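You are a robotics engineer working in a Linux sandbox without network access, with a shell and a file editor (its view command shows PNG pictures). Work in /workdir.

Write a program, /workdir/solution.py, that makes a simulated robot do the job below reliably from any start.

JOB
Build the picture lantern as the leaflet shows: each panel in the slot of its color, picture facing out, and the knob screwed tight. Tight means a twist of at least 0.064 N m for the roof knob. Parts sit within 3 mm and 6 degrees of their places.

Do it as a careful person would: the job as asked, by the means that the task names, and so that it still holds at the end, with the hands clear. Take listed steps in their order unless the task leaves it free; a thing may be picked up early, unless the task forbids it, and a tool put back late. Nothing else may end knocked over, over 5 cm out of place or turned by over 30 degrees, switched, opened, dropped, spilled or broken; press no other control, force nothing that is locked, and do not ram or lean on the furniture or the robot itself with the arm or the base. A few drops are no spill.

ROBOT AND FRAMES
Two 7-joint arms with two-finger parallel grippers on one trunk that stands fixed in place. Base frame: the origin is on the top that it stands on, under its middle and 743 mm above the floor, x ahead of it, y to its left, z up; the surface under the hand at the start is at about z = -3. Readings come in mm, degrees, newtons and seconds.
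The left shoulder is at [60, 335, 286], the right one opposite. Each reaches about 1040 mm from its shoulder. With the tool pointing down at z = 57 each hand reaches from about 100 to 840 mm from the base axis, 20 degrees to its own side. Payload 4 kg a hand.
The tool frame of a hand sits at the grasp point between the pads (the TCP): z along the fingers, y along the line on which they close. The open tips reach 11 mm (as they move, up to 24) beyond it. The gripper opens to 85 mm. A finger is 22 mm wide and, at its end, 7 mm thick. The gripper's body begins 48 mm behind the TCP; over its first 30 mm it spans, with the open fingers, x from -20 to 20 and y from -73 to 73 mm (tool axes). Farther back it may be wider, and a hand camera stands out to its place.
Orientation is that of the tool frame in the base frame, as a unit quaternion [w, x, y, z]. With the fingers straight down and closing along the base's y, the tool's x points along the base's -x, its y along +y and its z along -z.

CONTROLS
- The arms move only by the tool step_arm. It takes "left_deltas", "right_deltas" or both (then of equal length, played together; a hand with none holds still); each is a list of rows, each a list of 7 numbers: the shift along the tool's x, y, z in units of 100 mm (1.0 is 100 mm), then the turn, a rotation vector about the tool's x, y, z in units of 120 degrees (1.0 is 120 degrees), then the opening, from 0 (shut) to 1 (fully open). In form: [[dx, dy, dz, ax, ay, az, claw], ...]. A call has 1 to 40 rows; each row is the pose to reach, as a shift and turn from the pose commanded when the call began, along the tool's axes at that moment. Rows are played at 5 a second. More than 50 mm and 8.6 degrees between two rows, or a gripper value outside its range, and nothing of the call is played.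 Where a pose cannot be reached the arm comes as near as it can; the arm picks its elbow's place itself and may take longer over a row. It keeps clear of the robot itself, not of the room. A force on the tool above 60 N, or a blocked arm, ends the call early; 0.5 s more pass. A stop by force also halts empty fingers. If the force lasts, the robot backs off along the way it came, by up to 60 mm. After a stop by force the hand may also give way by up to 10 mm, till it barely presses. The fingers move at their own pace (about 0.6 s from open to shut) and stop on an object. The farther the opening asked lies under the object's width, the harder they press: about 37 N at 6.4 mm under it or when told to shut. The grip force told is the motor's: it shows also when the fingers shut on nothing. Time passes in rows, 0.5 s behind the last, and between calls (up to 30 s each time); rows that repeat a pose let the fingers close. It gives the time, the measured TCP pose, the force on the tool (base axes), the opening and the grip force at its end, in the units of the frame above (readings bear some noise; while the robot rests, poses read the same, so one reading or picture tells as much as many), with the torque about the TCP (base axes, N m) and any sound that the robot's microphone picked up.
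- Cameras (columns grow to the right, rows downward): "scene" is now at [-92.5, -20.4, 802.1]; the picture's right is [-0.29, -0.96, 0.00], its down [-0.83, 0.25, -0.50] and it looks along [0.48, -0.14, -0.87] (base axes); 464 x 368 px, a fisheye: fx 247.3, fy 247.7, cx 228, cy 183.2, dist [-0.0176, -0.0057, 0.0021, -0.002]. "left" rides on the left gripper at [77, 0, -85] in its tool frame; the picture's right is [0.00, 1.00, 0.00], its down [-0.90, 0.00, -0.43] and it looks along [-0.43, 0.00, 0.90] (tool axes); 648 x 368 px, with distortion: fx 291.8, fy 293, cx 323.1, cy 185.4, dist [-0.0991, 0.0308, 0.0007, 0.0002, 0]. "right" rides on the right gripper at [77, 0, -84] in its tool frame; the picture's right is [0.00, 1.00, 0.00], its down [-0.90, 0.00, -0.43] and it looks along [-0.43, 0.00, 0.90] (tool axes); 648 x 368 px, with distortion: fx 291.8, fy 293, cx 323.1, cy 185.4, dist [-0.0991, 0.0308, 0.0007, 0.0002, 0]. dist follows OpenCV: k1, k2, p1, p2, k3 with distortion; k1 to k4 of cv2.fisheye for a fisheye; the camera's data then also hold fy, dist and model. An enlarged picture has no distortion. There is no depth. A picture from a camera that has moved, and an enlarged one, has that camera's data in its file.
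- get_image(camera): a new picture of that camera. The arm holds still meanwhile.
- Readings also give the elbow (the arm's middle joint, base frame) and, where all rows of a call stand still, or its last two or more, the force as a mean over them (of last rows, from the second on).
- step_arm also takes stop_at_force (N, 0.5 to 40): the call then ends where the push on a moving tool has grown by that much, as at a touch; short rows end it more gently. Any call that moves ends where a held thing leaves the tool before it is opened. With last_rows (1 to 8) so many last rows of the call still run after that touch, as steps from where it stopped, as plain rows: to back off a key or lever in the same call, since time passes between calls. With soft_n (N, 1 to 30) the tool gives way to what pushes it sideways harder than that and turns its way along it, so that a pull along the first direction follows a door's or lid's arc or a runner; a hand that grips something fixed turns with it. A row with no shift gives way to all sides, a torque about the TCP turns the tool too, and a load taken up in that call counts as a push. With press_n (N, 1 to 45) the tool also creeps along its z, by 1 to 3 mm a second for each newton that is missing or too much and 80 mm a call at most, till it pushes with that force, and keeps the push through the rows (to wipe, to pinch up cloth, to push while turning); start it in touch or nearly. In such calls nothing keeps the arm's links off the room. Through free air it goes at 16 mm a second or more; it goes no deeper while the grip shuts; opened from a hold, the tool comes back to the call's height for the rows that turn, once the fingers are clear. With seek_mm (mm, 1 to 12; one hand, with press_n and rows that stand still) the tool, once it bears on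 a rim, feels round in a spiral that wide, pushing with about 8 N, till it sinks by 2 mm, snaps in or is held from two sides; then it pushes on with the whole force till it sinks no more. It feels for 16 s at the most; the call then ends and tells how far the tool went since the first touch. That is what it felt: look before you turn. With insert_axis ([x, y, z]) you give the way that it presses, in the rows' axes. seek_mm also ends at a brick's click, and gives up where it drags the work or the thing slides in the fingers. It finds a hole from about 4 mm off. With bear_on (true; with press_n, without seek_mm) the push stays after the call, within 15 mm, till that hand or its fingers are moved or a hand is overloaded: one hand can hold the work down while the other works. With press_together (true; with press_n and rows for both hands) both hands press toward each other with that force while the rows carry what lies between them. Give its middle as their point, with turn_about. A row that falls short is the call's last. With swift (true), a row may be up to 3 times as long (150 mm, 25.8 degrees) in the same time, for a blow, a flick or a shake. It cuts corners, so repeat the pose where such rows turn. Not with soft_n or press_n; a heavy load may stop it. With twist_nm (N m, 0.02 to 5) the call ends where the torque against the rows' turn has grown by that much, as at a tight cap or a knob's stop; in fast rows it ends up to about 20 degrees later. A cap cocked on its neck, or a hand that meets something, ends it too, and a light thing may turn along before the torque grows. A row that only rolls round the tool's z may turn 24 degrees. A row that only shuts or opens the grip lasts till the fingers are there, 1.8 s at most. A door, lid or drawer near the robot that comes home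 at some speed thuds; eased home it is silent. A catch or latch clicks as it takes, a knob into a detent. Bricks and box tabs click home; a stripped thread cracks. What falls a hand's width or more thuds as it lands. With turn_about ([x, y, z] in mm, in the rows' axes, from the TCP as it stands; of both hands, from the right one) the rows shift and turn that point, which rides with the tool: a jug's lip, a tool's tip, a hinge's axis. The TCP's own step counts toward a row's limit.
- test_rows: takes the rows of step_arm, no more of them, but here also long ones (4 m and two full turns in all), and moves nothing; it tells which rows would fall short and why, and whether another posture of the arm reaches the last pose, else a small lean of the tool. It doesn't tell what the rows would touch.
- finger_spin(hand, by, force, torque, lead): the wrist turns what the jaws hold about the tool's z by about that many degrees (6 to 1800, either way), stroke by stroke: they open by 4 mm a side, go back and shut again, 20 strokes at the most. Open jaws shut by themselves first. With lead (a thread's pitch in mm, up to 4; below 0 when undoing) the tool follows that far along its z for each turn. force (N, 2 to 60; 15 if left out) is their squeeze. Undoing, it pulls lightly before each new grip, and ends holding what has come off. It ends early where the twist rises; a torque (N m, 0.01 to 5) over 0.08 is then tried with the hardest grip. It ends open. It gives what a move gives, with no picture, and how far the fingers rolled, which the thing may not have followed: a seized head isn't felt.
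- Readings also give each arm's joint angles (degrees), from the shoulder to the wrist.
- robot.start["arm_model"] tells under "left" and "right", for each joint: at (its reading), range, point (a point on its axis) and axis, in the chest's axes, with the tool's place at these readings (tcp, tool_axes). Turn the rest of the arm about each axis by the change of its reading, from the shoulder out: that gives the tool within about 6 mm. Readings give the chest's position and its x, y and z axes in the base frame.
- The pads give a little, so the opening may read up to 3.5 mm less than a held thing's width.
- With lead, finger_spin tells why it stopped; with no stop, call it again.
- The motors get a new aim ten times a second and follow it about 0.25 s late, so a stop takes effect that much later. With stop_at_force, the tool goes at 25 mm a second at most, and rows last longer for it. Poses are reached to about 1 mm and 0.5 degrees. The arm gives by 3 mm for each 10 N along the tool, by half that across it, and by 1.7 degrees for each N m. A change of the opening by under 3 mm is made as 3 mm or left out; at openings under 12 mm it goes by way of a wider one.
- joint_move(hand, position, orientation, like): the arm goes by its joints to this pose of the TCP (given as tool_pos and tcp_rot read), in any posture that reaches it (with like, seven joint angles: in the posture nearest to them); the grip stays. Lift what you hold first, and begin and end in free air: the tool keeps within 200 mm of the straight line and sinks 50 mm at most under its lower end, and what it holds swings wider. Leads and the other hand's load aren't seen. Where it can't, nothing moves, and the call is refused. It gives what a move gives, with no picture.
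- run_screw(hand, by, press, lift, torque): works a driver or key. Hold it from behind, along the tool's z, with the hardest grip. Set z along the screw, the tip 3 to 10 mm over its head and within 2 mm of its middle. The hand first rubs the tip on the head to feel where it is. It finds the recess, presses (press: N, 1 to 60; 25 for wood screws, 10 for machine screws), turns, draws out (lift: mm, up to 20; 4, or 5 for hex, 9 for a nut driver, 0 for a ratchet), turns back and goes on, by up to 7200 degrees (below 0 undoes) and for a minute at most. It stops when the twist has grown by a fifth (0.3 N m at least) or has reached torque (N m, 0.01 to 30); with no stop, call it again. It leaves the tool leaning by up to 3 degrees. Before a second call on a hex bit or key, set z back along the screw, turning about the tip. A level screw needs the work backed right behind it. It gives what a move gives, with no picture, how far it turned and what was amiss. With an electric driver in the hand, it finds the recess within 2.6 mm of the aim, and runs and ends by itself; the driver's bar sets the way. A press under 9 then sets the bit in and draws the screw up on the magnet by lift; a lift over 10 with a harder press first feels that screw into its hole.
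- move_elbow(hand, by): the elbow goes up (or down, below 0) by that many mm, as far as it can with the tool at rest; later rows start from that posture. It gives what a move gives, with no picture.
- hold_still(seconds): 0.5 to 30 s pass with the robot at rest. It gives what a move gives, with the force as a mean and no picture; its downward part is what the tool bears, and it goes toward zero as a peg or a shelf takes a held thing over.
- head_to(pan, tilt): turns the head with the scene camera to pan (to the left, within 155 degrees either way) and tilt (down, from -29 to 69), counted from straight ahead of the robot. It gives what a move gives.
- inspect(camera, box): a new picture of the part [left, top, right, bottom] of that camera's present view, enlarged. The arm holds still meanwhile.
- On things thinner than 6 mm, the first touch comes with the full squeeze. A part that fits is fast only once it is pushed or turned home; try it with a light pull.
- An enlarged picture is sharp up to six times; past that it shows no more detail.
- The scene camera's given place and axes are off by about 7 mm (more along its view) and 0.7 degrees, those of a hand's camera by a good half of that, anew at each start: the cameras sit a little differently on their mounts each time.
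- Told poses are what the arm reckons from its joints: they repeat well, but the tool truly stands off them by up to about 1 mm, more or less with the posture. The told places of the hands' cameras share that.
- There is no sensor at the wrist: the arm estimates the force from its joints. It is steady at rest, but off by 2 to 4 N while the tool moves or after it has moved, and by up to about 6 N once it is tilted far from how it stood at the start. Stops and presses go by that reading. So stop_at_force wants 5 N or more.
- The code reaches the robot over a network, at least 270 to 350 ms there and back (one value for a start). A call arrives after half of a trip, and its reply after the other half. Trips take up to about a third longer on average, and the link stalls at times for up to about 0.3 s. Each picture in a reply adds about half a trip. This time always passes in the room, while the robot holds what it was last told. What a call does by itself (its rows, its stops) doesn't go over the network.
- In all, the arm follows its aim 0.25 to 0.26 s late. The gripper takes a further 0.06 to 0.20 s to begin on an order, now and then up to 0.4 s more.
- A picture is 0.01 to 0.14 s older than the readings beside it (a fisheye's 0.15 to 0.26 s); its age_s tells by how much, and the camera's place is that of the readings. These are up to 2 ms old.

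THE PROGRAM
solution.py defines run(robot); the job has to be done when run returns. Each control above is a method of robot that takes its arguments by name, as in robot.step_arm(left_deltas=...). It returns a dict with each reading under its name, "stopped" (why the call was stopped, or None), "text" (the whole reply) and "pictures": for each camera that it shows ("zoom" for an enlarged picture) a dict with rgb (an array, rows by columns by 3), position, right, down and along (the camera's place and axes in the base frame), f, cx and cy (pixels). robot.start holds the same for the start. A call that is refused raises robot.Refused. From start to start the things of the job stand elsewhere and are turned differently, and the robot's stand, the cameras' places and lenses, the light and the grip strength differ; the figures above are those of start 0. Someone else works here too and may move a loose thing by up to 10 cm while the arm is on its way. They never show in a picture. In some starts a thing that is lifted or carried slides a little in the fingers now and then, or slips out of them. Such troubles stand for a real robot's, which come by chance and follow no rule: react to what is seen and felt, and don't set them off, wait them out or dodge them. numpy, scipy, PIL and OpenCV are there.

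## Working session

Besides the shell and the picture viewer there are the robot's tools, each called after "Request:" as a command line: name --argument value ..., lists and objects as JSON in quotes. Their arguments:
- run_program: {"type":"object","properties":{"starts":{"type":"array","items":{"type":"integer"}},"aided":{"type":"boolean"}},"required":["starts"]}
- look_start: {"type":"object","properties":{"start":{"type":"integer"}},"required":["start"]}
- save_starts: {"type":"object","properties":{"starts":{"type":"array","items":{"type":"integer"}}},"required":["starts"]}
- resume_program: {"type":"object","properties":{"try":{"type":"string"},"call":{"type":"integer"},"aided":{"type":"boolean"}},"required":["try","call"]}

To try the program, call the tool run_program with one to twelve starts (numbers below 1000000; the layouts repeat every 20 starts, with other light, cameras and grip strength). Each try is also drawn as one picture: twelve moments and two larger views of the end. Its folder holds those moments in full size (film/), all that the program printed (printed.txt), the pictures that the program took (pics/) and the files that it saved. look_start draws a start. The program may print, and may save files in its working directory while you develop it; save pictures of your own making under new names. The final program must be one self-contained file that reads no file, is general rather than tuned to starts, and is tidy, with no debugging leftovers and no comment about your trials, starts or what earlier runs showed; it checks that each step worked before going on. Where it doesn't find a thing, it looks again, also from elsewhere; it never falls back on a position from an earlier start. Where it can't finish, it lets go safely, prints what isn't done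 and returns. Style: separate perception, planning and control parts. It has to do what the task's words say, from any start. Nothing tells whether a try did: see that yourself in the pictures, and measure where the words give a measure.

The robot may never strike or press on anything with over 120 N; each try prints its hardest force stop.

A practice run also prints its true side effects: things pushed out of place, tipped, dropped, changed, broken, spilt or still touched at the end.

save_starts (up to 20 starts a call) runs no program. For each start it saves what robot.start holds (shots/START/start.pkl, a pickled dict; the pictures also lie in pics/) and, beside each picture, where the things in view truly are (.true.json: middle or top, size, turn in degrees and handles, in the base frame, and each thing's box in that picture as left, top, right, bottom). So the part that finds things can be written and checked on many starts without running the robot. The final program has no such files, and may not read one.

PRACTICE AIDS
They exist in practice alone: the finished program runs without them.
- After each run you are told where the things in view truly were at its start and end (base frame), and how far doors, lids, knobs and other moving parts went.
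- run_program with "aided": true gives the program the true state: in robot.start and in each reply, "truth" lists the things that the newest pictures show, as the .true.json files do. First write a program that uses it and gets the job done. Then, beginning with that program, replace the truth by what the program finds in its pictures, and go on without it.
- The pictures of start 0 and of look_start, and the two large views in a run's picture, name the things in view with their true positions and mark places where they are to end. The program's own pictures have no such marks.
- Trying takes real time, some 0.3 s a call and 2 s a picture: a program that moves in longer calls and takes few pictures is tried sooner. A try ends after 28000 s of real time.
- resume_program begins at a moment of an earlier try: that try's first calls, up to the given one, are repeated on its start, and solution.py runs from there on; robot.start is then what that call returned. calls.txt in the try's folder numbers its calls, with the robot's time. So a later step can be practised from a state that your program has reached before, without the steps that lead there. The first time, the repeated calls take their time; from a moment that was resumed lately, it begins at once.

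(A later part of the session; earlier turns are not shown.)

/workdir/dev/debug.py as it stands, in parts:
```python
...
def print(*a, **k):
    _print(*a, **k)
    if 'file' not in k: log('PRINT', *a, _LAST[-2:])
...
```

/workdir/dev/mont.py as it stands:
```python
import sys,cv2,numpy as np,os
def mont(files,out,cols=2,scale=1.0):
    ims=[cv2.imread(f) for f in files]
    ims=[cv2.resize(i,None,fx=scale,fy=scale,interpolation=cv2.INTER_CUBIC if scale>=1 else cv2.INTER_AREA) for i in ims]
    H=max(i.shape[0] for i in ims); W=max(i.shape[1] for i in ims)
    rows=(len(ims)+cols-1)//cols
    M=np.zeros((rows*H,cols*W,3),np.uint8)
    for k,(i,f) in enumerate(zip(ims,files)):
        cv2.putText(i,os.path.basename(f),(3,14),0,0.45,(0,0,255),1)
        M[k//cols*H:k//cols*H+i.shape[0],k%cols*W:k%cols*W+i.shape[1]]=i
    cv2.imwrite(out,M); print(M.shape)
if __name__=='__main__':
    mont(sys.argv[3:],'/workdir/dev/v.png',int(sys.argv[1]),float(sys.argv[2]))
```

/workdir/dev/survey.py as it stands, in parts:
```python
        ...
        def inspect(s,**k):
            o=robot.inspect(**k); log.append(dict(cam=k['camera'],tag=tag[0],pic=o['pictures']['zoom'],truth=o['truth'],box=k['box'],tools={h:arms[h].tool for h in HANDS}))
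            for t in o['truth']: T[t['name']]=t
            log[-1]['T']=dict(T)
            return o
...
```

```bash
cd /workdir && ls src dev; sed -n 1,330p solution.py
```

```text
dev:
a.txt
b.txt
base.py
bias.pkl
cal.pkl
cal2.pkl
chains.pkl
debug.py
dims.py
dims2.py
drops.pkl
drops.py
dv.py
e1.py
e10.py
e11.py
e12.py
e13.py
e2.py
e3.py
e4.py
e5.py
e6.py
e7.py
e8.py
e9.py
ed.py
final_a.py
final_b.py
layouts.pkl
lg.sh
m0.png
m1.png
mk.sh
mont.py
o0.txt
o1.txt
p0.txt
p1.txt
panes.pkl
pc.py
poses0.pkl
poses1.pkl
resume.py
sf.py
sf2.py
sm.sh
src_026
src_031
st.py
st2.py
survey.py
t1.py
t146.py
t2.py
t3.py
t4.py
t5.py
t6.py
t7.py
t_bias.py
t_bias2.py
t_bias3.py
t_bias4.py
t_flip.py
t_mem.py
t_park.py
t_plan.py
t_plane.py
t_plane2.py
t_rec.py
t_res.py
t_seat.py
t_side.py
t_side2.py
t_side3.py
t_side4.py
t_up.py
tri.py
v.png
v2.png
x.py

src:
10_geometry.py
20_models.py
25_parts.py
30_fit.py
40_search.py
50_camera.py
60_reach.py
65_grasp.py
70_control.py
80_job.py
"""Builds the picture lantern: tea light, four panels, roof and knob, in the leaflet's order.

Lengths are in mm and angles in degrees. A pose is a 4 x 4 matrix in the robot's base frame.
The file has six parts: geometry, models, perception, planning, control and the job itself.
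"""
import itertools
from contextlib import suppress
from dataclasses import dataclass, replace
from functools import lru_cache
from operator import attrgetter

import cv2
import numpy as np
from scipy.optimize import least_squares
from scipy.spatial import ConvexHull
from scipy.spatial.transform import Rotation


class Trouble(Exception):
    """A step did not work."""


class NoWay(Trouble):
    """No clear route was found, and nothing has moved."""


def command(robot, control, **arguments):
    """Runs one of the robot's controls and returns its reply."""
    try:
        return getattr(robot, control)(**arguments)
    except robot.Refused as refusal:
        raise Trouble(f"{control} was refused: {refusal}") from refusal


# ======================================================================================
# Geometry
# ======================================================================================

UP = np.array([0.0, 0.0, 1.0])
norm = np.linalg.norm
inv = np.linalg.inv


def shift(x=0.0, y=0.0, z=0.0):
    pose = np.eye(4)
    pose[:3, 3] = x, y, z
    return pose


def turn(x=0.0, y=0.0, z=0.0):
    """The turn by a rotation vector."""
    pose = np.eye(4)
    pose[:3, :3] = cv2.Rodrigues(np.radians([x, y, z]))[0]
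    return pose


def turn_vector(pose):
    return Rotation.from_matrix(pose[:3, :3]).as_rotvec(degrees=True)


def apply(pose, points):
    return np.asarray(points, float) @ pose[:3, :3].T + pose[:3, 3]


def placed(pose, position):
    """The same orientation at another position."""
    return shift(*(position - pose[:3, 3])) @ pose


def nudge(step):
    """The pose of a small step: three shifts, then three turns."""
    return shift(*step[:3]) @ turn(*step[3:])


def step_between(a, b):
    """The step from pose a to pose b in the axes of a."""
    relative = inv(a) @ b
    return np.r_[relative[:3, 3], turn_vector(relative)]


def gap(a, b):
    """Distance and angle between two poses."""
    step = step_between(a, b)
    return norm(step[:3]), norm(step[3:])


def unit(vector):
    return vector / (norm(vector, axis=-1, keepdims=True) + 1e-12)


def angle(a, b):
    return np.degrees(np.arctan2(norm(np.cross(a, b)), np.dot(a, b)))


def swing(a, b):
    """The shortest turn that takes direction a to direction b."""
    return turn(*unit(np.cross(a, b)) * angle(a, b))


def heading(vector):
    return np.degrees(np.arctan2(vector[..., 1], vector[..., 0]))


def zenith(vector):
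    return np.degrees(np.arctan2(norm(vector[..., :2], axis=-1), vector[..., 2]))


def tilt(pose):
    return zenith(pose[..., :3, 2])


def levelled(pose):
    return shift(*pose[:3, 3]) @ turn(z=heading(pose[:3, 0]))


def wrap(degrees):
    return (degrees + 180) % 360 - 180


class Solid:
    """A convex body: its face planes, and its edges with the normals of the faces beside them."""

    def __init__(self, corners):
        self.corners = np.asarray(corners, float)
        hull = ConvexHull(self.corners)
        self.planes = np.unique(hull.equations.round(5) + 0.0, axis=0)
        self.edges = []
        for face, neighbours in enumerate(hull.neighbors):
            for opposite, other in enumerate(neighbours):
                normals = hull.equations[[face, other], :3]
                if face < other and normals[0] @ normals[1] < 0.99999:
                    ends = self.corners[np.delete(hull.simplices[face], opposite)]
                    self.edges.append((*ends, *normals))

    def distance(self, points):
        """Signed distance of points; it errs on the low side beside edges."""
        return (points @ self.planes[:, :3].T + self.planes[:, 3]).max(axis=1)

    def hides(self, points, eye, margin):
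        """Whether the body, grown by the margin, cuts the lines from the points to an eye outside it."""
        start = points @ self.planes[:, :3].T + self.planes[:, 3] - margin
        end = self.planes[:, :3] @ eye + self.planes[:, 3] - margin
        crossing = start / (start - end + 1e-12)
        enters = np.where(start > 0, crossing, 0).max(axis=1)
        leaves = np.where(end > 0, crossing, 1).min(axis=1)
        return (enters < leaves) & ~((start > 0) & (end > 0)).any(axis=1) & (end > 0).any()


def box(xs, ys, zs, pose=np.eye(4)):
    return Solid(apply(pose, list(itertools.product(xs, ys, zs))))


def ring(radius, z, sides):
    angles = 2 * np.pi * (np.arange(sides) + 0.5) / sides
    return np.c_[radius * np.cos(angles), radius * np.sin(angles), np.full(sides, z)]


def rings(sides, *profile):
    return np.vstack([ring(radius, z, sides) for radius, z in profile])


def lathe(profile, sides):
    """A body of regular polygons, from (corner radius, height) pairs."""
    return Solid(rings(sides, *profile))


def square(profile):
    """A body of squares, from (half width, height) pairs."""
    return lathe([(half * np.sqrt(2), z) for half, z in profile], 4)


def rounded_plate(half_x, half_y, radius, zs):
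    corner = np.vstack([ring(radius / np.cos(np.pi / 32), z, 32) @ turn(z=180 / 32)[:3, :3] for z in zs])
    middles = itertools.product((radius - half_x, half_x - radius), (radius - half_y, half_y - radius), [0])
    return Solid(np.vstack([corner + middle for middle in middles]).round(6))


def outline(corners, normal):
    """Edges drawn round a patch or an opening in a face."""
    return [(a, b, normal, normal) for a, b in zip(corners, np.roll(corners, -1, axis=0))]


def rectangle(xs, ys, pose):
    corners = [(xs[i], ys[j], 0) for i, j in ((0, 0), (1, 0), (1, 1), (0, 1))]
    return outline(apply(pose, corners), pose[:3, 2])


class Shape:
    """Convex bodies and drawn outlines, with points spread along all their edges."""

    def __init__(self, solids, outlines=(), spacing=1.5):
        self.solids = solids
        corners = np.vstack([solid.corners for solid in solids])
        hull = ConvexHull(corners)
        self.corners = corners[hull.vertices]
        self.facets = np.cross(*np.diff(corners[hull.simplices.T], axis=0)) / 2
        self.middle = (corners.min(axis=0) + corners.max(axis=0)) / 2
        self.radius = norm(corners - self.middle, axis=1).max()
        a, b, first, second = np.array([e for s in solids for e in s.edges] + list(outlines)).swapaxes(0, 1)
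        counts = np.maximum(1, np.round(norm(b - a, axis=1) / spacing)).astype(int)
        edge = np.repeat(np.arange(len(a)), counts)
        along = np.concatenate([(np.arange(n) + 0.5) / n for n in counts])
        self.points = a[edge] + (b - a)[edge] * along[:, None]
        self.tangents = unit(b - a)[edge]
        self.normals = np.stack([first[edge], second[edge]])
        self.probes = np.vstack([corners, self.points[:: max(1, round(4 / spacing))]])
        bend = (first * second).sum(axis=1)[edge]
        self.crisp = (bend < np.cos(np.radians(35))) | (bend > 0.999995)

    def distance(self, points):
        return np.min([solid.distance(points) for solid in self.solids], axis=0)

    def hides(self, points, eye, margin):
        return np.any([solid.hides(points, eye, margin) for solid in self.solids], axis=0)

    def breadth(self, directions):
        """The area that it shows in a direction, in squared radii."""
        return abs(unit(directions) @ self.facets.T).sum(axis=-1) / (2 * self.radius**2)

    def visible(self, eye):
        """Indices of the points on the creases, outlines and silhouettes that the eye sees."""
        facing = (self.normals * (eye - self.points)).sum(axis=2) > 0
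        shown = np.flatnonzero((facing[0] != facing[1]) | (facing[0] & self.crisp))
        return shown[~self.hides(self.points[shown], eye, -0.05)]


def clearance(shape, pose, bodies, enough=30.0):
    """The least distance from a shape to the (shape, pose) bodies, as far as it is under enough."""
    least = enough
    for other, place in bodies:
        relative = inv(place) @ pose
        if other.distance(apply(relative, [shape.middle]))[0] < shape.radius + least:
            least = min(least, other.distance(apply(relative, shape.probes)).min(),
                        shape.distance(apply(inv(relative), other.probes)).min())
    return least


# ======================================================================================
# Models: the kit and the robot
# ======================================================================================
# Every part has its origin in the middle of its foot and z up. A panel's picture faces its +x.
# The board carries the base; in their common frame x points from the base to the racks.

BASE_TOP = 18.0
SIDES = [turn(z=90 * k) for k in range(4)]
SLOTS = {"orange": SIDES[0], "blue": SIDES[1], "yellow": SIDES[3], "green": SIDES[2]}  # in the leaflet's order
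BASE = Shape(
    [rounded_plate(47, 47, 6.4, (0, BASE_TOP))] + [box((40.6, 47.4), (-18, 18), (11, 18.3), side) for side in SIDES],
    outline(ring(18.6, BASE_TOP, 64), UP)
    + [edge for side in SIDES for edge in rectangle((33.85, 38.2), (-33.2, 33.2), side @ shift(z=BASE_TOP))])
JIG = Shape([box((47.5, 52.5), (-28, 28), (0, 6), side) for side in SIDES], spacing=4)
RACK = Shape([rounded_plate(6.6, 37.6, 3, (0, 10))], rectangle((-2.6, 2.6), (-33.6, 33.6), shift(z=10)))
RACKS = [shift(120, y) for y in (-210, -105, 105, 210)]
BOARD = Shape([box((-70, 170), (-270, 270), (-8, 0))], spacing=8)
FIXTURES = Shape(BOARD.solids + BASE.solids + [Solid(apply(rack, RACK.corners)) for rack in RACKS], spacing=4)
PANEL = Shape([box((-2, 2), (-33, 33), (0, 80))],
              [edge for side in SIDES[::2]
               for edge in rectangle((-75, -16.5), (-28, 28), side @ shift(2) @ turn(y=90))])
LIGHT = Shape([lathe([(18, 0), (18, 18.3)], 48), lathe([(2.6, 18.3), (4.4, 24.5), (2.9, 31.3), (0.6, 37)], 16)])
ROOF = Shape([square([(29.5, 0), (33.5, 6), (33.5, 9)]), square([(46, 9), (46, 12), (12.7, 29.4)]),
              square([(12.7, 29), (12.7, 44.8)]), lathe([(3.9, 44.8), (3.9, 52), (2.9, 53)], 16)])
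KNOB = Shape([lathe([(13, 0), (13, 11.5), (11.3, 17.4), (5.7, 22.7), (0.3, 23.7)], 12)],
             outline(ring(4.3, 0, 16), -UP), spacing=0.8)
THREAD_LENGTH, THREAD_PITCH = 7.6, 1.25
KNOB_TORQUE = 0.13  # N m; about twice what the job asks for

TABLE = Shape([box((-700, 700), (-900, 900), (-60, -8))], spacing=200)
# Room that is left to whatever stands behind and beside the board.
VERGE = Shape([Solid([(x, y, z) for y in (-450, 450) for x, z in ((176, -8), (335, 272), (700, 272), (700, -8))]),
               box((50, 400), (305, 700), (-8, 115)), box((40, 400), (-700, -300), (-8, 55))], spacing=60)

STAND = Shape([lathe([(54, -10), (54, 70)], 12), box((-115, 82), (-24, 24), (65, 118)),
               Solid(np.vstack([ring(24, 110, 8), ring(24, 700, 8) - [110, 0, 0]]))]
              + [Solid(np.vstack([ring(66, z, 12) + [60, y, 0] for z in (-10, 760)])) for y in (-332, 332)], spacing=12)
DOWN = turn(y=180)
HANDS = {"left": 1, "right": -1}


def finger_reach(opening):
    """How far the finger tips stand out beyond the TCP."""
    return float(np.interp(opening, [12, 25, 35, 47, 64, 75, 85], [24.6, 24.3, 23.5, 22.0, 18.3, 15.2, 11.5]))


@lru_cache(maxsize=None)
def gripper(opening):
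    """The hand in its tool frame, at an opening in whole mm."""
    half, tip = opening / 2, finger_reach(opening)
    solids = [box((-20, 20), (-40, 40), (-85, -48)), box((-52, 92), (-22, 22), (-130, -76)),
              box((0, 76), (-46, 46), (-153, -127)), lathe([(42, -78), (42, -200), (52, -350)], 8)]
    for side in SIDES[::2]:
        links = [(x, y, z) for x in (-20, 20) for y, z in ((half + 1, tip - 40), (half + 24, tip - 40),
                                                             (half + 31, tip - 50), (5, -80), (66, -80), (66, -62))]
        solids += [box((-11, 11), (half, half + 7.5), (tip - 40, tip), side),
                   box((-8, 8), (half + 7, half + 15), (tip - 42, tip - 7), side), Solid(apply(side, links))]
    return Shape(solids, spacing=4)


@dataclass(eq=False)
class Part:
    name: str
    shape: Shape
    paint: dict  # for each colour, the most telling first, points inside the part that show it
    folds: int  # how often it looks the same in one turn about z; 0 if it is round
    seat: "Place" = None
    pose: np.ndarray = None  # where it was last seen

    @property
    def body(self):
        return self.shape, self.pose

    @property
    def middle(self):
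        return apply(self.pose, self.shape.middle)

    @property
    def slide(self):
        """How far it can sink in the fingers before it falls."""
        return min(0.7 * self.shape.radius, 34)


@dataclass
class Place:
    """Where a part is to stand: a pose in the frame of its holder, and how deep it goes into that."""
    holder: Part
    offset: np.ndarray
    depth: float = 0.0
    final: bool = False  # whether the part is to stay there

    @property
    def pose(self):
```

```bash
cd /workdir/runs/035_start59/pics && python -c "
import cv2
for n in (103,104,105): print(cv2.imread(f'{n}_zoom.png').shape)
" && python ../../../dev/mont.py 4 0.55 104_zoom.png 108_zoom.png 113_zoom.png 117_zoom.png 122_zoom.png 126_zoom.png 131_zoom.png 135_zoom.png 140_zoom.png 144_zoom.png 150_zoom.png 094_zoom.png
```

```text
(464, 464, 3)
(372, 648, 3)
(372, 648, 3)
(615, 1424, 3)
```

View /workdir/dev/v.png

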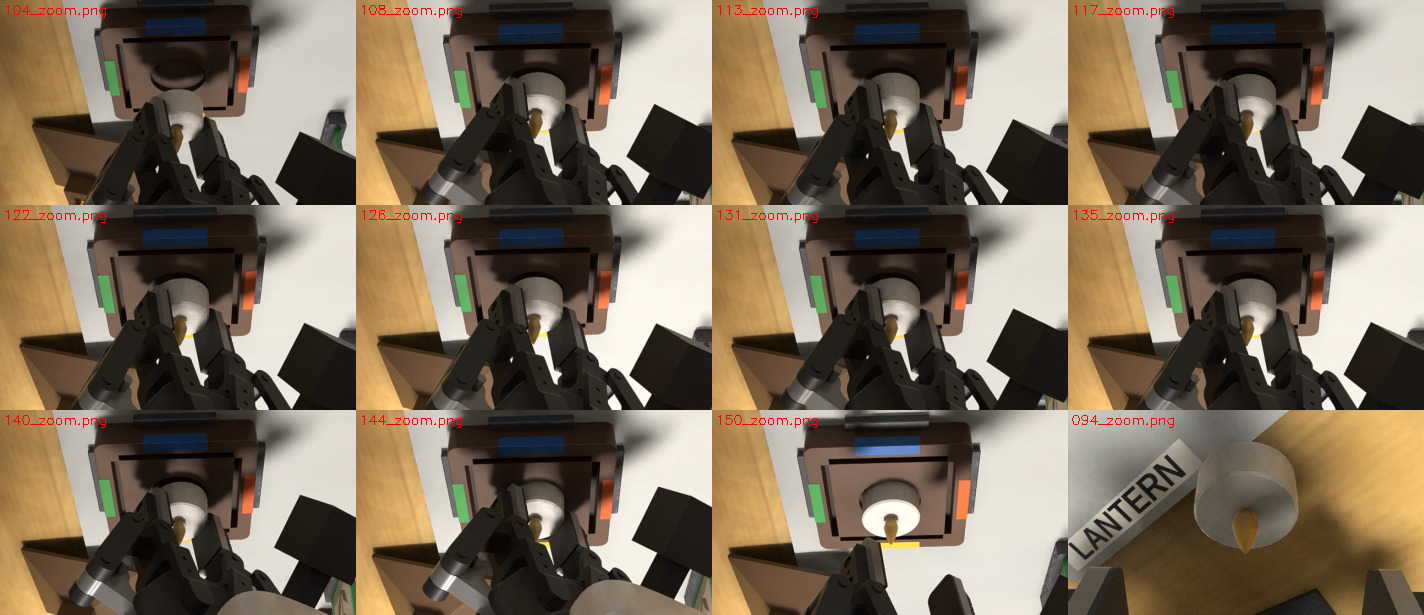

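```bash
cd /workdir && cat > solution.py <<'E'
def run(robot):
    print([l for l in robot.start["text"].split("\n") if l.startswith("right") or "sound" in l or "stop" in l])
E
cat dev/resume.py
```

```text
def resumed(robot, path):
    st = pickle.load(open(path, 'rb'))
    spy = _Spy(robot); spy.start = st['start']
    b = Builder(spy)
    r = spy.hold_still(seconds=0.5)
    for a in b.arms.values():
        a.reading = r; a.camera.correction = st['corr'][a.side]; a.opening = st['openings'][a.side]
    b.lookout.head.correction = st['corr']['scene']
    for p in [b.bench.base] + b.bench.parts: p.pose = st['poses'][p.name]
    b.pending = [p for p in b.bench.parts if p.name in st['pending']]
    _B[0] = b
    return b
```

Request:
resume_program --try "035_start59" --call 78

```text
start 59: the program ran to its end; ended at 161 s after 0 calls; force stops 0; side effects: lantern light broken; lantern light is still touched; picture: runs/036_start59/film.png
truly, at the start (base frame, mm): tulip panel middle [402.0, 31.0, 46.0], turned -83.0 degrees; sun panel middle [364.0, 344.0, 46.0], turned -83.0 degrees; leaf panel middle [377.0, 239.0, 46.0], turned -83.0 degrees; snowflake panel middle [415.0, -73.0, 46.0], turned -83.0 degrees; battery tea light middle [167.0, 275.0, 20.0], turned 73.0 degrees; lantern roof middle [210.0, -12.0, 31.0], turned 8.0 degrees; roof knob middle [255.0, -103.0, 18.0], turned 62.0 degrees; yellow t-shirt middle [397.0, 576.0, 31.0], its own corners (two of the hem, then the upper outer ends) [[411.0, 512.0, -1.0], [401.0, 560.0, -1.0], [492.0, 622.0, -1.0], [331.0, 514.0, -1.0]], the middle of its top edge [400.0, 656.0, -1.0], 19% lying open; lantern leaflet middle [580.0, 151.0, 130.0], turned -86.0 degrees; lantern base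 middle [272.0, 121.0, 15.0], turned -83.0 degrees; lantern board middle [322.0, 127.0, 8.0], turned -83.0 degrees; folded yellow t-shirt middle [520.0, -294.0, 37.0], turned -82.0 degrees; folded yellow t-shirt middle [532.0, -300.0, 16.0], turned -84.0 degrees; shirts board middle [520.0, -297.0, 2.0], turned -83.0 degrees
truly, at the end (base frame, mm): tulip panel middle [402.0, 31.0, 46.0], turned -83.0 degrees; sun panel middle [364.0, 344.0, 46.0], turned -83.0 degrees; leaf panel middle [377.0, 239.0, 46.0], turned -83.0 degrees; battery tea light middle [167.0, 276.0, 46.0], turned 72.0 degrees; lantern board middle [322.0, 127.0, 8.0], turned -83.0 degrees; yellow t-shirt middle [397.0, 576.0, 31.0], its own corners (two of the hem, then the upper outer ends) [[411.0, 512.0, -1.0], [401.0, 560.0, -1.0], [492.0, 622.0, -1.0], [331.0, 514.0, -1.0]], the middle of its top edge [400.0, 656.0, -1.0], 19% lying open; lantern leaflet middle [580.0, 151.0, 130.0], turned -86.0 degrees
['right_tool_pos: [167.7, 272.2, 61.3]', 'right_tcp_rot: [-0.105, 0.946, -0.307, 0.006]', 'right_force: [-1.2, -0.7, -0.7]', 'right_moment: [0.0, -0.2, -0.14]', 'right_gripper_width: 32.8', 'right_grip_force: 33.9', 'right_joint angles: [97.5, 50.0, 29.5, 84.0, -30.7, 41.5, -94.2]', 'right_elbow: [24.0, -7.9, 554.0]', "right joints allow a turn about the tool's z of: [50.0, -130.0]"]
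```

Request:
resume_program --try "035_start59" --call 76

```text
start 59: the program ran to its end; ended at 158 s after 0 calls; force stops 0; side effects: none; picture: runs/037_start59/film.png
truly, at the start (base frame, mm): tulip panel middle [402.0, 31.0, 46.0], turned -83.0 degrees; sun panel middle [364.0, 344.0, 46.0], turned -83.0 degrees; leaf panel middle [377.0, 239.0, 46.0], turned -83.0 degrees; snowflake panel middle [415.0, -73.0, 46.0], turned -83.0 degrees; battery tea light middle [167.0, 275.0, 20.0], turned 73.0 degrees; lantern roof middle [210.0, -12.0, 31.0], turned 8.0 degrees; roof knob middle [255.0, -103.0, 18.0], turned 62.0 degrees; yellow t-shirt middle [397.0, 576.0, 31.0], its own corners (two of the hem, then the upper outer ends) [[411.0, 512.0, -1.0], [401.0, 560.0, -1.0], [492.0, 622.0, -1.0], [331.0, 514.0, -1.0]], the middle of its top edge [400.0, 656.0, -1.0], 19% lying open; lantern leaflet middle [580.0, 151.0, 130.0], turned -86.0 degrees; lantern base middle [272.0, 121.0, 15.0], turned -83.0 degrees; lantern board middle [322.0, 127.0, 8.0], turned -83.0 degrees; folded yellow t-shirt middle [520.0, -294.0, 37.0], turned -82.0 degrees; folded yellow t-shirt middle [532.0, -300.0, 16.0], turned -84.0 degrees; shirts board middle [520.0, -297.0, 2.0], turned -83.0 degrees
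truly, at the end (base frame, mm): tulip panel middle [402.0, 31.0, 46.0], turned -83.0 degrees; sun panel middle [364.0, 344.0, 46.0], turned -83.0 degrees; leaf panel middle [377.0, 239.0, 46.0], turned -83.0 degrees; battery tea light middle [167.0, 275.0, 20.0], turned 73.0 degrees; lantern board middle [322.0, 127.0, 8.0], turned -83.0 degrees; yellow t-shirt middle [397.0, 576.0, 31.0], its own corners (two of the hem, then the upper outer ends) [[411.0, 512.0, -1.0], [401.0, 560.0, -1.0], [492.0, 622.0, -1.0], [331.0, 514.0, -1.0]], the middle of its top edge [400.0, 656.0, -1.0], 19% lying open; lantern leaflet middle [580.0, 151.0, 130.0], turned -86.0 degrees
['right_tool_pos: [168.0, 272.0, 34.8]', 'right_tcp_rot: [-0.104, 0.946, -0.307, 0.006]', 'right_force: [-2.0, -1.2, 0.8]', 'right_moment: [0.04, -0.34, -0.07]', 'right_gripper_width: 58.4', 'right_grip_force: 0.1', 'right_joint angles: [96.8, 52.3, 28.1, 84.7, -32.1, 38.5, -93.0]', 'right_elbow: [26.0, 3.1, 541.0]', "right joints allow a turn about the tool's z of: [50.0, -120.0]"]
```

```bash
cd /workdir && for d in runs/02[5-7]_* runs/03[134]_*; do [ -f $d/log.txt ] && echo "$d $(awk '/transfer tea/{f=1} /transfer orange/{f=0} f' $d/log.txt | grep -E 'opening 2[0-9] ' | awk '{print $5}' | tr '\n' ' ') | $(awk '/transfer tea/{f=1} /transfer orange/{f=0} f' $d/log.txt | grep -E 'confirm' | sed -E 's/.*tilt ([0-9.]+) .*/\1/' | tr '\n' ' ')"; done | sed 's/runs\///' | paste - - | column -t -s$'\t'
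```

```text
bash: column: command not found
```

```bash
cd /workdir && cat src/65_grasp.py
```

```text
# ======================================================================================
# Planning: grips, places and ways into the seats
# ======================================================================================

STANDOFF = 55.0  # how far from a grip the hand begins its approach
HEADROOM = 180.0  # the least height at which an empty hand crosses the board
MOST_LEAN = 62.0  # of a gripping hand, from straight down
# Offsets that are tried in turn while a part sticks on a rim.
AIMS = [(0, 0), (1, 0), (-1, 0), (0, 1), (0, -1), (1.8, 0), (-1.8, 0), (0, 2.2), (0, -2.2)]


@dataclass
class Grip:
    tool: np.ndarray  # the tool's pose in the part's frame
    width: float
    opening: float  # on the way there
    cost: float


@dataclass
class Transfer:
    side: str
    grip: Grip
    place: Place
    cost: float


def pinches(frame, pitch, width, cost):
    """Grips that close along the frame's y with its origin 4 mm inside the finger tips, opened wide or narrow."""
    tool = frame @ turn(y=pitch) @ DOWN @ shift(z=4 - finger_reach(width))
    openings = {min(width + 8, 85): 0.4, min(width + 22, 85): 0.0}
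    return [Grip(tool, width, opening, cost + extra) for opening, extra in openings.items()]


def panel_grips():
    """By the faces, deep or at the rim, and by opposite edges."""
    for spin, pitch in itertools.product(SIDES[1::2], range(-90, 91, 15)):
        yield from pinches(shift(z=44) @ spin @ turn(y=pitch) @ shift(z=6), 0, 4, abs(pitch) / 30)
    for spin, rim, pitch in itertools.product(SIDES[1::2], range(0, 360, 45), range(-45, 46, 15)):
        point = np.round(turn(y=rim)[:3, 2]) * [22, 0, 29]
        yield from pinches(shift(z=40) @ spin @ shift(*point), rim + pitch, 4, 2.5)
    for quarter, spin, face, pitch in itertools.product(range(4), SIDES[::2], (1, -1), range(0, 91, 15)):
        sine, cosine = turn(y=pitch)[[0, 2], 2]
        for depth, along in itertools.product((1.2, 5, 9), (22, 4, -14)):
            frame = shift(z=40) @ turn(x=90 * quarter) @ spin @ shift(face * (11 * cosine + 4 * sine - depth), 0, along)
            yield from pinches(frame, face * pitch, (66, 80)[quarter % 2], 3 + quarter % 2 - depth / 9 - along / 100)


def roof_grips():
    """By the chimney, and from below by the plug."""
    for spin, pitch in itertools.product(SIDES, range(-90, 91, 15)):
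        yield from pinches(spin @ shift(6 * (pitch / 90) ** 3, 0, 35 + abs(pitch) / 12), pitch, 25.4, abs(pitch) / 40)
    for spin, pitch in itertools.product(SIDES, range(-45, 46, 15)):
        sine, cosine = turn(y=abs(pitch))[[0, 2], 2]
        yield from pinches(spin @ shift(z=8.7 - 4 * cosine - 11 * sine), 180 + pitch, 67, 3 + abs(pitch) / 30)


def round_grips(low, high, width):
    """Across the diameter, at heights from low to high."""
    for spin, pitch in itertools.product(range(0, 360, 15), range(-120, 121, 15)):
        z = np.interp(abs(pitch), [0, 20, 50, 90], [low, high, high, low])
        yield from pinches(shift(z=z) @ turn(z=spin), pitch, width, abs(pitch) / 60)


def knob_grips():
    """Across the diameter, and from end to end."""
    yield from round_grips(6, 9.5, 25.5)
    for spin, pitch in itertools.product(SIDES[1::2], range(-45, 46, 15)):
        yield from pinches(shift(z=11.85) @ turn(y=90) @ spin, pitch, 23.7, 4)


def grips_of(part):
    """All the ways to hold a part; those of a round part are counted from its highest side."""
    if part.folds:
        return list(panel_grips() if part.shape is PANEL else roof_grips())
    grips = round_grips(11, 14, 36) if part.shape is LIGHT else knob_grips()
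    return [replace(grip, tool=turn(z=heading(part.pose[2, :3])) @ grip.tool) for grip in grips]


def free_spots(part, bench, count=4):
    """Places on the board, in the base's frame, that have the most room round them."""
    spots = np.array(list(itertools.product((-20, 10, 40), (-200, -160, -120, 120, 160, 200), [0.0])))
    points = apply(bench.board, spots + 8 * UP)
    room = np.min([shape.distance(apply(inv(pose), points)) for shape, pose in bench.standing(part)], axis=0)
    chosen = []
    for spot in spots[np.argsort(-room)]:
        if all(norm(spot - other) > 65 for other in chosen):
            chosen.append(spot)
    return [bench.board_turn @ shift(*spot) for spot in chosen[:count]]


def rests_of(part, bench, attitude, cost):
    """(cost, place) where the part can be let go on the bare board, in this attitude and facing any way."""
    pose = placed(attitude, np.zeros(3)) @ shift(*-part.shape.middle)
    pose = shift(z=2 - apply(pose, part.shape.corners)[:, 2].min()) @ pose
    places = [Place(bench.base, spot @ turn(z=spin) @ pose)
              for spot in free_spots(part, bench) for spin in range(0, 360, 30)]
    return [(cost, place) for place in places if clearance(part.shape, place.pose, bench.standing(part)) > 15]


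def stages_of(part, bench):
    """Lists of (cost, place), each one grip farther from the goal: seated, upright, lying, and just freed."""
    def tilted(degrees, cost):
        return rests_of(part, bench, turn(y=-degrees) @ turn(z=-heading(part.pose[2, :3])), cost)

    yield [(0.0, part.seat.turned(spin)) for spin in range(0, 360, {0: 15, 4: 90}.get(part.folds, 360))]
    if part.shape is PANEL:
        racks = [rack for rack in bench.racks() if clearance(PANEL, rack.pose, bench.standing(part, rack)) > 5]
        slots = [(6.0, Place(rack, np.eye(4), 10)) for rack in racks] + [(6.5, replace(part.seat, final=False))]
        yield [(cost, slot.turned(spin)) for cost, slot in slots for spin in (0, 180)]
        yield rests_of(part, bench, turn(y=-90 * np.sign(part.pose[2, 0])), 2)
    else:
        yield tilted(0, 6) + tilted(12, 6.4) + tilted(32 if part.shape is ROOF else 24, 8)
        yield tilted(135 if part.shape is ROOF else 90, 2)
    yield tilted(tilt(part.pose), 25)


def lifted(pose):
    """A part's pose once it is free of what it stood in or on."""
    return shift(*26 * (pose[:3, 2] if tilt(pose) < 10 else UP)) @ pose


def fallen(part, bench):
    """A dropped part's pose when it first strikes something."""
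    pose, bodies = part.pose, bench.obstacles(part)
    while pose[2, 3] > bench.board[2, 3] and (room := clearance(part.shape, pose, bodies)) > 1:
        pose = shift(z=-room) @ pose
    return pose


def hovering(part, place):
    """The part's pose over a place; it touches nothing there even if it has slid in the fingers."""
    outside = 10 * (part.shape is PANEL and place.final)
    return shift(z=place.depth + max(part.slide + 4, 22)) @ place.pose @ shift(outside)


def way_in(place):
    """A part's poses from just over the rim down into its place, wiggling where it enters."""
    rim = place.pose @ shift(z=place.depth)
    wiggle = [shift(*ring(0.5, z, 5)[k % 5]) for k, z in enumerate(np.arange(0.5, -2.5, -0.15))]
    return [rim @ pose for pose in (shift(z=3), *wiggle, shift(z=-3), shift(z=-place.depth - 0.5))]


def cheapest(costs, extras):
    """The index of about the lowest entry of an array of costs, or None; the extras are added to it only as needed.

    An extra is (axes, function): a further cost that is dear to work out and depends on the index along these axes.
    """
    priorities, added = costs.copy(), set()
    while np.isfinite(priorities.min(initial=np.inf)):
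        index = np.unravel_index(priorities.argmin(), costs.shape)
        for axes, extra in extras:
            key = [index[axis] for axis in axes]
            if (extra, *key) not in added:
                added.add((extra, *key))
                entries, more = tuple(i if axis in axes else slice(None) for axis, i in enumerate(index)), extra(*key)
                costs[entries] += more
                priorities[entries] += more - 0.15
                break
        else:
            return index
    return None


class TransferPlanner:
    """Chooses the hand, grip and place that bring a part to its seat, or else to where it can be gripped better."""

    def __init__(self, part, bench, models, grips, failures=()):
        """failures: (hand, tool pose) of picks that came to nothing; grips near them are shunned."""
        self.part, self.bench, self.models, self.grips, self.failures = part, bench, models, grips, failures
        self.holds = np.array([grip.tool for grip in grips])
        self.standing, self.obstacles = bench.standing(part), bench.obstacles(part)

    def plan(self, first_stage=0):
        """The best transfer from where the part is, or None."""
        plans, nearer = [], None
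        for stage, places in enumerate(stages_of(self.part, self.bench)):
            if any(plan.cost < 8 * stage for plan in plans):
                break
            if stage >= first_stage and (plan := self.best(self.part.pose, places, nearer if stage == 2 else None)):
                plans.append(plan)
            nearer = places
        return min(plans, key=lambda plan: plan.cost, default=None)

    def best(self, pose, places, onward=None):
        """The best transfer from a pose to one of the places, and from there on to one of the onward places."""
        def pick_cost(grip):
            return self.crowding(pose, self.grips[grip], self.grips[grip].opening, 1 / 6)

        def place_cost(grip, place):
            return self.crowding(places[place][1].pose, self.grips[grip], min(self.grips[grip].width + 10, 85), 1)

        def route_cost(side, grip, place):
            return self.route_cost(self.models[sides[side]], pose, self.grips[grip], places[place][1])

        def onward_cost(place):
            plan = self.best(places[place][1].pose, onward)
            return plan.cost - bounds[place] if plan else np.inf

        pose, sides = shift(z=-clearance(self.part.shape, pose, self.bench.ground, 0)) @ pose, list(self.models)
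        costs = self.reach_costs(pose, places)
        extras = [((1,), pick_cost), ((1, 2), place_cost), ((0, 1, 2), route_cost)]
        if onward is not None:
            bounds = [self.reach_costs(place.pose, onward).min(initial=np.inf) for _, place in places]
            costs += bounds
            extras.insert(2, ((2,), onward_cost))
        index = cheapest(costs, extras)
        return index and Transfer(sides[index[0]], self.grips[index[1]], places[index[2]][1], costs[index])

    def reach_costs(self, pose, places):
        """For each hand, grip and place, the cost of the transfer as far as it is quick to work out."""
        def reach_cost(model, tools):
            slant = lean(tools)
            cost = model.strain(tools) + model.strain(tools @ shift(z=-STANDOFF)) + (slant / 50) ** 4 + slant / 100
            return np.where((slant < MOST_LEAN) & np.isfinite(model.strain(shift(z=90) @ tools)), cost, np.inf)

        costs = np.full((len(self.models), len(self.grips), len(places)), np.inf)
        usable = lean(pose @ self.holds) < MOST_LEAN
        if any(place.final for _, place in places):
            # The knob is screwed about the tool's axis, and a panel's edges must stay free.
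            usable &= lean(self.holds) < (1 if self.part.shape is KNOB else 50)
            usable &= [grip.width < 60 for grip in self.grips]
        holds, goals = self.holds[usable], np.reshape([place.pose for _, place in places], (-1, 4, 4))
        for row, (side, model) in zip(costs, self.models.items()):
            picks = np.array([grip.cost for grip in self.grips])[usable] + reach_cost(model, pose @ holds)
            for hand, tool in self.failures:
                unlike = norm((pose @ holds - tool) / [0.6, 0.6, 0.6, 15], axis=(1, 2))
                picks += (1.5 if hand == side else 0.7) * np.exp(-unlike)
            row[usable] = picks[:, None] + reach_cost(model, goals @ holds[:, None]) + [cost for cost, _ in places]
        return costs + norm(goals[:, :3, 3] - pose[:3, 3], axis=1) / 300

    def crowding(self, pose, grip, opening, dread):
        """A cost that grows as the hand, in this grip and on its way to it, comes near other things or the verge."""
        hand, tool = gripper(round(opening)), pose @ grip.tool
        deepest = tool @ shift(z=finger_reach(grip.width) - finger_reach(opening))
        room = clearance(hand, deepest, self.obstacles, 1)
        if room < -0.5:
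            return np.inf
        standoff = tool @ shift(z=-STANDOFF)
        way = [deepest, tool @ shift(z=-STANDOFF / 2), standoff, shift(z=50) @ standoff, shift(z=100) @ standoff]
        beside = min(clearance(hand, step, self.standing, 15) for step in way)
        if beside < -0.5:
            return np.inf
        trespass = 6 - min(clearance(hand, step, self.bench.verge, 6) for step in (tool, standoff))
        return 1 - room + (1 - beside / 15) ** 2 + dread * trespass + (trespass / 10) ** 2

    def route_cost(self, model, pose, grip, place):
        """Infinite unless there is a way to the grip and on to the place."""
        bodies, level = self.obstacles + self.bench.verge, self.bench.board[2, 3]
        moving = [(gripper(round(grip.opening)), np.eye(4)), (self.part.shape, inv(grip.tool))]
        legs = ((model.parked, pose @ grip.tool @ shift(z=-STANDOFF), moving[:1], level + HEADROOM),
                (lifted(pose) @ grip.tool, hovering(self.part, place) @ grip.tool, moving, level))
        routes = (plan_route(model, start, model.posture(start)[-1], end, load, bodies, floor)
                  for start, end, load, floor in legs)
        return 0.0 if all(routes) else np.inf
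```

```bash
cd /workdir && for d in runs/0[12]?_* runs/03[134]_*; do [ -f $d/log.txt ] && echo "$d $(awk '/transfer tea/{f=1} /transfer orange/{f=0} f' $d/log.txt | grep -E 'opening 2[0-9] ' | awk '{print $5}' | tr '\n' ' ')t$(awk '/transfer tea/{f=1} /transfer orange/{f=0} f' $d/log.txt | grep -E 'confirm' | sed -E 's/.*tilt ([0-9]+)\..*/\1/' | tr '\n' ',')"; done | sed 's/runs\///; s/_start/:/' | grep -v ' t$' | tr '\n' ';'
```

```text
011:13 t0,;016:0 t0,;016:1 t0,;016:2 t0,;016:3 t26,;016:4 t20,;016:5 t0,;019:1 35.3 35.3 t0,0,;019:10 35.1 t22,;019:11 34.8 35.7 t0,0,;019:2 35.6 t0,;019:3 34.8 t26,;019:5 35.7 t0,;019:6 35.7 t0,;019:7 34.8 t0,;019:8 34.8 t0,;019:9 35.2 t0,;021:12 35.6 t0,;021:14 34.8 t0,;021:15 35.5 t0,;021:16 34.6 35.3 t0,12,;021:17 34.5 t16,;021:18 35.6 t0,;021:19 34.0 t16,;021:2 35.6 t0,;021:7 35.2 t0,;021:8 35.1 t0,;022:7 35.6 t0,;023:1 35.3 t0,;023:12 35.1 t0,;023:14 34.8 t0,;023:15 35.5 t0,;023:16 35.3 t0,;023:17 34.5 t16,;023:18 35.1 t0,;023:19 34.0 t16,;023:2 35.6 t0,;023:8 35.1 t0,;025:20 35.6 t0,;025:23 35.2 t0,;025:24 34.0 t20,;025:25 35.2 t0,;025:26 34.9 t0,;025:29 35.2 t1,;025:30 34.8 t0,;025:31 35.1 t0,;025:33 35.2 t0,;025:39 35.6 35.6 t0,0,;026:21 35.3 t0,;026:22 35.2 t0,;026:27 34.8 t0,;026:28 34.9 t0,;026:32 35.6 t0,;026:34 34.7 t0,;026:35 35.2 t0,;026:36 35.3 t0,;026:37 35.3 t16,;026:38 34.7 t0,;027:21 34.8 t0,;027:40 34.0 t0,;027:42 35.2 t0,;027:43 34.8 t26,;027:44 34.8 35.3 34.8 t20,0,9,;027:45 35.6 t0,;027:46 34.6 t0,;027:47 35.2 t0,;027:49 34.8 t0,;027:57 35.6 t17,;031:41 35.1 t0,;031:48 35.2 t0,;031:50 35.3 t22,;031:51 35.6 t1,;031:52 35.0 t0,;031:53 35.1 t0,;031:54 35.5 t0,;031:55 35.7 t0,;031:56 35.5 t0,;031:58 35.2 t0,;033:67 35.5 t0,;033:77 34.6 t16,;034:67 34.8 t0,;034:68 35.5 t0,;034:70 35.3 t22,;034:71 34.4 t0,;034:72 35.3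 t0,;034:73 35.1 t0,;034:74 35.1 t0,;034:75 35.3 t0,;
```

```bash
cd /workdir && cat src/70_control.py
```

```text
# ======================================================================================
# Control
# ======================================================================================

class Arm:
    """Moves one hand and keeps its latest reading."""

    def __init__(self, robot, side):
        self.robot, self.side, self.reading = robot, side, robot.start
        self.model = ArmModel(robot.start, side)
        self.camera = Camera(robot, side, robot.start["pictures"][side], lambda: self.tool)
        self.opening = 85.0

    @property
    def tool(self):
        pose = shift(*self.reading[f"{self.side}_tool_pos"])
        pose[:3, :3] = Rotation.from_quat(np.roll(self.reading[f"{self.side}_tcp_rot"], -1)).as_matrix()
        return pose

    @property
    def width(self):
        return self.reading[f"{self.side}_gripper_width"]

    @property
    def joints(self):
        return self.reading[f"{self.side}_joint angles"]

    @property
    def elbow_swing(self):
        """How far the upper arm is rolled out of the usual posture."""
        return abs(self.joints[2])

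    @property
    def parked(self):
        return max(gap(self.tool, self.model.parked)) < 10

    @property
    def body(self):
        return gripper(round(self.width)), self.tool

    def call(self, control, **arguments):
        """Runs a control that moves the arm. Returns why it stopped early, or None."""
        self.reading = command(self.robot, control, **arguments)
        return self.reading["stopped"]

    def follow(self, poses, pace=45.0, **options):
        """Goes through the poses, at most pace mm a row. Returns why it stopped early, or None."""
        path = [self.tool]
        for start, end in itertools.pairwise([self.tool, *poses]):
            step = step_between(start, end)
            count = int(max(norm(step[:3]) / pace, norm(step[3:]) / 8)) + 1
            path += [start @ nudge(step * (k + 1) / count) for k in range(count)]
        for first in range(0, len(path) - 1, 40):
            steps = np.array([step_between(path[first], pose) for pose in path[first + 1:first + 41]])
            rows = np.c_[steps[:, :3] / 100, steps[:, 3:] / 120, np.full(len(steps), self.opening / 85)]
            if stopped := self.call("step_arm", **{f"{self.side}_deltas": rows.tolist()}, **options):
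                return stopped
        return None

    def move(self, poses, **options):
        """Goes through the poses in free air and checks that it got there."""
        stopped = self.follow(poses, **options)
        if stopped:
            raise Trouble(f"the {self.side} hand was stopped: {stopped}")
        if max(gap(self.tool, poses[-1])) > 2:
            self.follow(poses[-1:], **options)
        if max(gap(self.tool, poses[-1])) > 4:
            raise Trouble(f"the {self.side} hand fell short")

    def feel_to(self, target):
        """Goes slowly and exactly to the target unless it touches something. Returns how far it stayed off."""
        for _ in range(3):
            touched = self.follow([target], pace=5, stop_at_force=8)
            if touched or gap(self.tool, target)[0] < 0.9:
                break
        return gap(self.tool, target)[0]

    def travel(self, target, bodies, floor, load=()):
        """Goes over the bodies to the target; load holds what is carried, in the tool's frame."""
        moving = [(gripper(round(max(self.width, self.opening))), np.eye(4)), *load]
        if self.elbow_swing > 30:
            self.call("move_elbow", hand=self.side, by=200)
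        route = plan_route(self.model, self.tool, self.joints[-1], target, moving, bodies, floor)
        if route is None:
            raise NoWay(f"the {self.side} hand has no clear way")
        if clearance(moving[0][0], target, bodies) > 0:
            self.move(route)
        else:
            self.move(route[:-1])
            self.move(route[-1:], pace=5, stop_at_force=8)

    def untangle(self):
        """Goes up, by its joints into the usual posture if it can, and down to the parking place."""
        goal = shift(z=90) @ self.model.parked
        self.follow([placed(self.tool, np.r_[self.tool[:2, 3], goal[2, 3]])], pace=25)
        try:
            self.call("joint_move", hand=self.side, like=self.model.posture(goal).tolist(),
                      position=goal[:3, 3].tolist(),
                      orientation=np.roll(Rotation.from_matrix(goal[:3, :3]).as_quat(), 1).tolist())
        except Trouble:
            self.move([goal], pace=25)
        self.move([self.model.parked])

    def set_opening(self, opening):
        self.opening = float(np.clip(opening, 0, 85))
        self.follow([self.tool] * 2)

    def back_off(self):
        self.follow([self.tool @ shift(z=-STANDOFF)], pace=12)

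    def release(self):
        self.set_opening(self.width + 11)
        self.back_off()

    def is_loaded(self):
        """Whether the fingers press on something; fingers that are still on their way tell nothing yet."""
        for _ in range(3):
            if self.width < self.opening + 2:
                break
            if self.reading[f"{self.side}_grip_force"] > 5 and "left the tool" not in str(self.reading.get("stopped")):
                return True
            self.set_opening(self.opening)
        return False

    def screw(self):
        """Turns the knob on by one stroke and lets go of it. Returns whether the full twist was reached."""
        stopped = self.call("finger_spin", hand=self.side, by=120, lead=THREAD_PITCH, torque=KNOB_TORQUE)
        self.opening = 38.0
        return "torque asked" in str(stopped)
```

Request:
resume_program --try "035_start59" --call 77

```text
start 59: the program ran to its end; ended at 160 s after 0 calls; force stops 0; side effects: lantern light broken; lantern light is still touched; picture: runs/038_start59/film.png
truly, at the start (base frame, mm): tulip panel middle [402.0, 31.0, 46.0], turned -83.0 degrees; sun panel middle [364.0, 344.0, 46.0], turned -83.0 degrees; leaf panel middle [377.0, 239.0, 46.0], turned -83.0 degrees; snowflake panel middle [415.0, -73.0, 46.0], turned -83.0 degrees; battery tea light middle [167.0, 275.0, 20.0], turned 73.0 degrees; lantern roof middle [210.0, -12.0, 31.0], turned 8.0 degrees; roof knob middle [255.0, -103.0, 18.0], turned 62.0 degrees; yellow t-shirt middle [397.0, 576.0, 31.0], its own corners (two of the hem, then the upper outer ends) [[411.0, 512.0, -1.0], [401.0, 560.0, -1.0], [492.0, 622.0, -1.0], [331.0, 514.0, -1.0]], the middle of its top edge [400.0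, 656.0, -1.0], 19% lying open; lantern leaflet middle [580.0, 151.0, 130.0], turned -86.0 degrees; lantern base middle [272.0, 121.0, 15.0], turned -83.0 degrees; lantern board middle [322.0, 127.0, 8.0], turned -83.0 degrees; folded yellow t-shirt middle [520.0, -294.0, 37.0], turned -82.0 degrees; folded yellow t-shirt middle [532.0, -300.0, 16.0], turned -84.0 degrees; shirts board middle [520.0, -297.0, 2.0], turned -83.0 degrees
truly, at the end (base frame, mm): tulip panel middle [402.0, 31.0, 46.0], turned -83.0 degrees; sun panel middle [364.0, 344.0, 46.0], turned -83.0 degrees; leaf panel middle [377.0, 239.0, 46.0], turned -83.0 degrees; battery tea light middle [167.0, 276.0, 20.0], turned 72.0 degrees; lantern roof middle [210.0, -12.0, 31.0], turned 8.0 degrees; lantern base middle [272.0, 121.0, 15.0], turned -83.0 degrees; lantern board middle [322.0, 127.0, 8.0], turned -83.0 degrees; yellow t-shirt middle [397.0, 576.0, 31.0], its own corners (two of the hem, then the upper outer ends) [[411.0, 512.0, -1.0], [401.0, 560.0, -1.0], [492.0, 622.0, -1.0], [331.0, 514.0, -1.0]], the middle of its top edge [400.0, 656.0, -1.0], 19% lying open; lantern leaflet middle [580.0, 151.0, 130.0], turned -86.0 degrees
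['right_tool_pos: [167.6, 272.1, 35.6]', 'right_tcp_rot: [-0.105, 0.946, -0.307, 0.006]', 'right_force: [-2.2, -1.3, 1.4]', 'right_mean force: [-2.06, -1.25, 1.19]', 'right_moment: [0.03, -0.37, -0.06]', 'right_gripper_width: 32.8', 'right_grip_force: 33.4', 'right_joint angles: [96.8, 52.2, 28.2, 84.8, -32.1, 38.5, -93.0]', 'right_elbow: [26.1, 3.0, 540.9]', "right joints allow a turn about the tool's z of: [50.0, -120.0]"]
```

```bash
cd /workdir && cat > solution.py <<'E'
def run(robot):
    def show(tag, r):
        print(tag, r["right_gripper_width"], r["right_grip_force"], r["right_force"], r["right_tool_pos"], r["stopped"], [l for l in r["text"].split("\n") if "sound" in l or "heard" in l])
    for w in (42, 33):
        r = robot.step_arm(right_deltas=[[0, 0, 0, 0, 0, 0, w / 85]] * 2)
        show(w, r)
    robot.inspect(camera="right", box=[180, 100, 460, 300])
    r = robot.step_arm(right_deltas=[[0, 0, -k * 0.09, 0, 0, 0, w / 85] for k in (1, 2, 3)])
    show("lift", r)
E
python dev/mont.py 2 1 runs/035_start59/pics/09[6-9]_right.png runs/035_start59/pics/10[01]_right.png; ls runs/035_start59/pics/ | grep -E '^(09[4-9]|10[0-2]).*png'
```

```text
094_zoom.png[ WARN:0@0.008] global loadsave.cpp:275 findDecoder imread_('runs/035_start59/pics/09[6-9]_right.png'): can't open/read file: check file path/integrity
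[ WARN:0@0.008] global loadsave.cpp:275 findDecoder imread_('runs/035_start59/pics/10[01]_right.png'): can't open/read file: check file path/integrity
Traceback (most recent call last):
  File "/workdir/dev/mont.py", line 13, in <module>
    mont(sys.argv[3:],'/workdir/dev/v.png',int(sys.argv[1]),float(sys.argv[2]))
    ~~~~^^^^^^^^^^^^^^^^^^^^^^^^^^^^^^^^^^^^^^^^^^^^^^^^^^^^^^^^^^^^^^^^^^^^^^^
  File "/workdir/dev/mont.py", line 4, in mont
    ims=[cv2.resize(i,None,fx=scale,fy=scale,interpolation=cv2.INTER_CUBIC if scale>=1 else cv2.INTER_AREA) for i in ims]
         ~~~~~~~~~~^^^^^^^^^^^^^^^^^^^^^^^^^^^^^^^^^^^^^^^^^^^^^^^^^^^^^^^^^^^^^^^^^^^^^^^^^^^^^^^^^^^^^^^^
cv2.error: OpenCV(4.12.0) /io/opencv/modules/imgproc/src/resize.cpp:4208: error: (-215:Assertion failed) !ssize.empty() in function 'resize'
```

Request:
resume_program --try "035_start59" --call 76

```text
start 59: the program ran to its end; ended at 163 s after 4 calls; force stops 0; side effects: lantern light is still touched; picture: runs/039_start59/film.png
truly, at the start (base frame, mm): tulip panel middle [402.0, 31.0, 46.0], turned -83.0 degrees; sun panel middle [364.0, 344.0, 46.0], turned -83.0 degrees; leaf panel middle [377.0, 239.0, 46.0], turned -83.0 degrees; snowflake panel middle [415.0, -73.0, 46.0], turned -83.0 degrees; battery tea light middle [167.0, 275.0, 20.0], turned 73.0 degrees; lantern roof middle [210.0, -12.0, 31.0], turned 8.0 degrees; roof knob middle [255.0, -103.0, 18.0], turned 62.0 degrees; yellow t-shirt middle [397.0, 576.0, 31.0], its own corners (two of the hem, then the upper outer ends) [[411.0, 512.0, -1.0], [401.0, 560.0, -1.0], [492.0, 622.0, -1.0], [331.0, 514.0, -1.0]], the middle of its top edge [400.0, 656.0, -1.0], 19% lying open; lantern leaflet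 middle [580.0, 151.0, 130.0], turned -86.0 degrees; lantern base middle [272.0, 121.0, 15.0], turned -83.0 degrees; lantern board middle [322.0, 127.0, 8.0], turned -83.0 degrees; folded yellow t-shirt middle [520.0, -294.0, 37.0], turned -82.0 degrees; folded yellow t-shirt middle [532.0, -300.0, 16.0], turned -84.0 degrees; shirts board middle [520.0, -297.0, 2.0], turned -83.0 degrees
truly, at the end (base frame, mm): tulip panel middle [402.0, 31.0, 46.0], turned -83.0 degrees; sun panel middle [364.0, 344.0, 46.0], turned -83.0 degrees; leaf panel middle [377.0, 239.0, 46.0], turned -83.0 degrees; battery tea light middle [166.0, 271.0, 47.0], turned 72.0 degrees; lantern roof middle [210.0, -12.0, 31.0], turned 8.0 degrees; lantern base middle [272.0, 121.0, 15.0], turned -83.0 degrees; lantern board middle [322.0, 127.0, 8.0], turned -83.0 degrees; yellow t-shirt middle [397.0, 576.0, 31.0], its own corners (two of the hem, then the upper outer ends) [[411.0, 512.0, -1.0], [401.0, 560.0, -1.0], [492.0, 622.0, -1.0], [331.0, 514.0, -1.0]], the middle of its top edge [400.0, 656.0, -1.0], 19% lying open; lantern leaflet middle [580.0, 151.0, 130.0], turned -86.0 degrees
42 42.4 0.1 [-2.0, -1.2, 0.9] [167.9, 272.0, 35.0] None []
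33 35.6 10.3 [-1.9, -1.1, 1.1] [167.9, 272.0, 35.0] None []
lift 35.6 10.7 [-0.6, -0.2, -1.5] [165.6, 266.9, 61.4] None []
```

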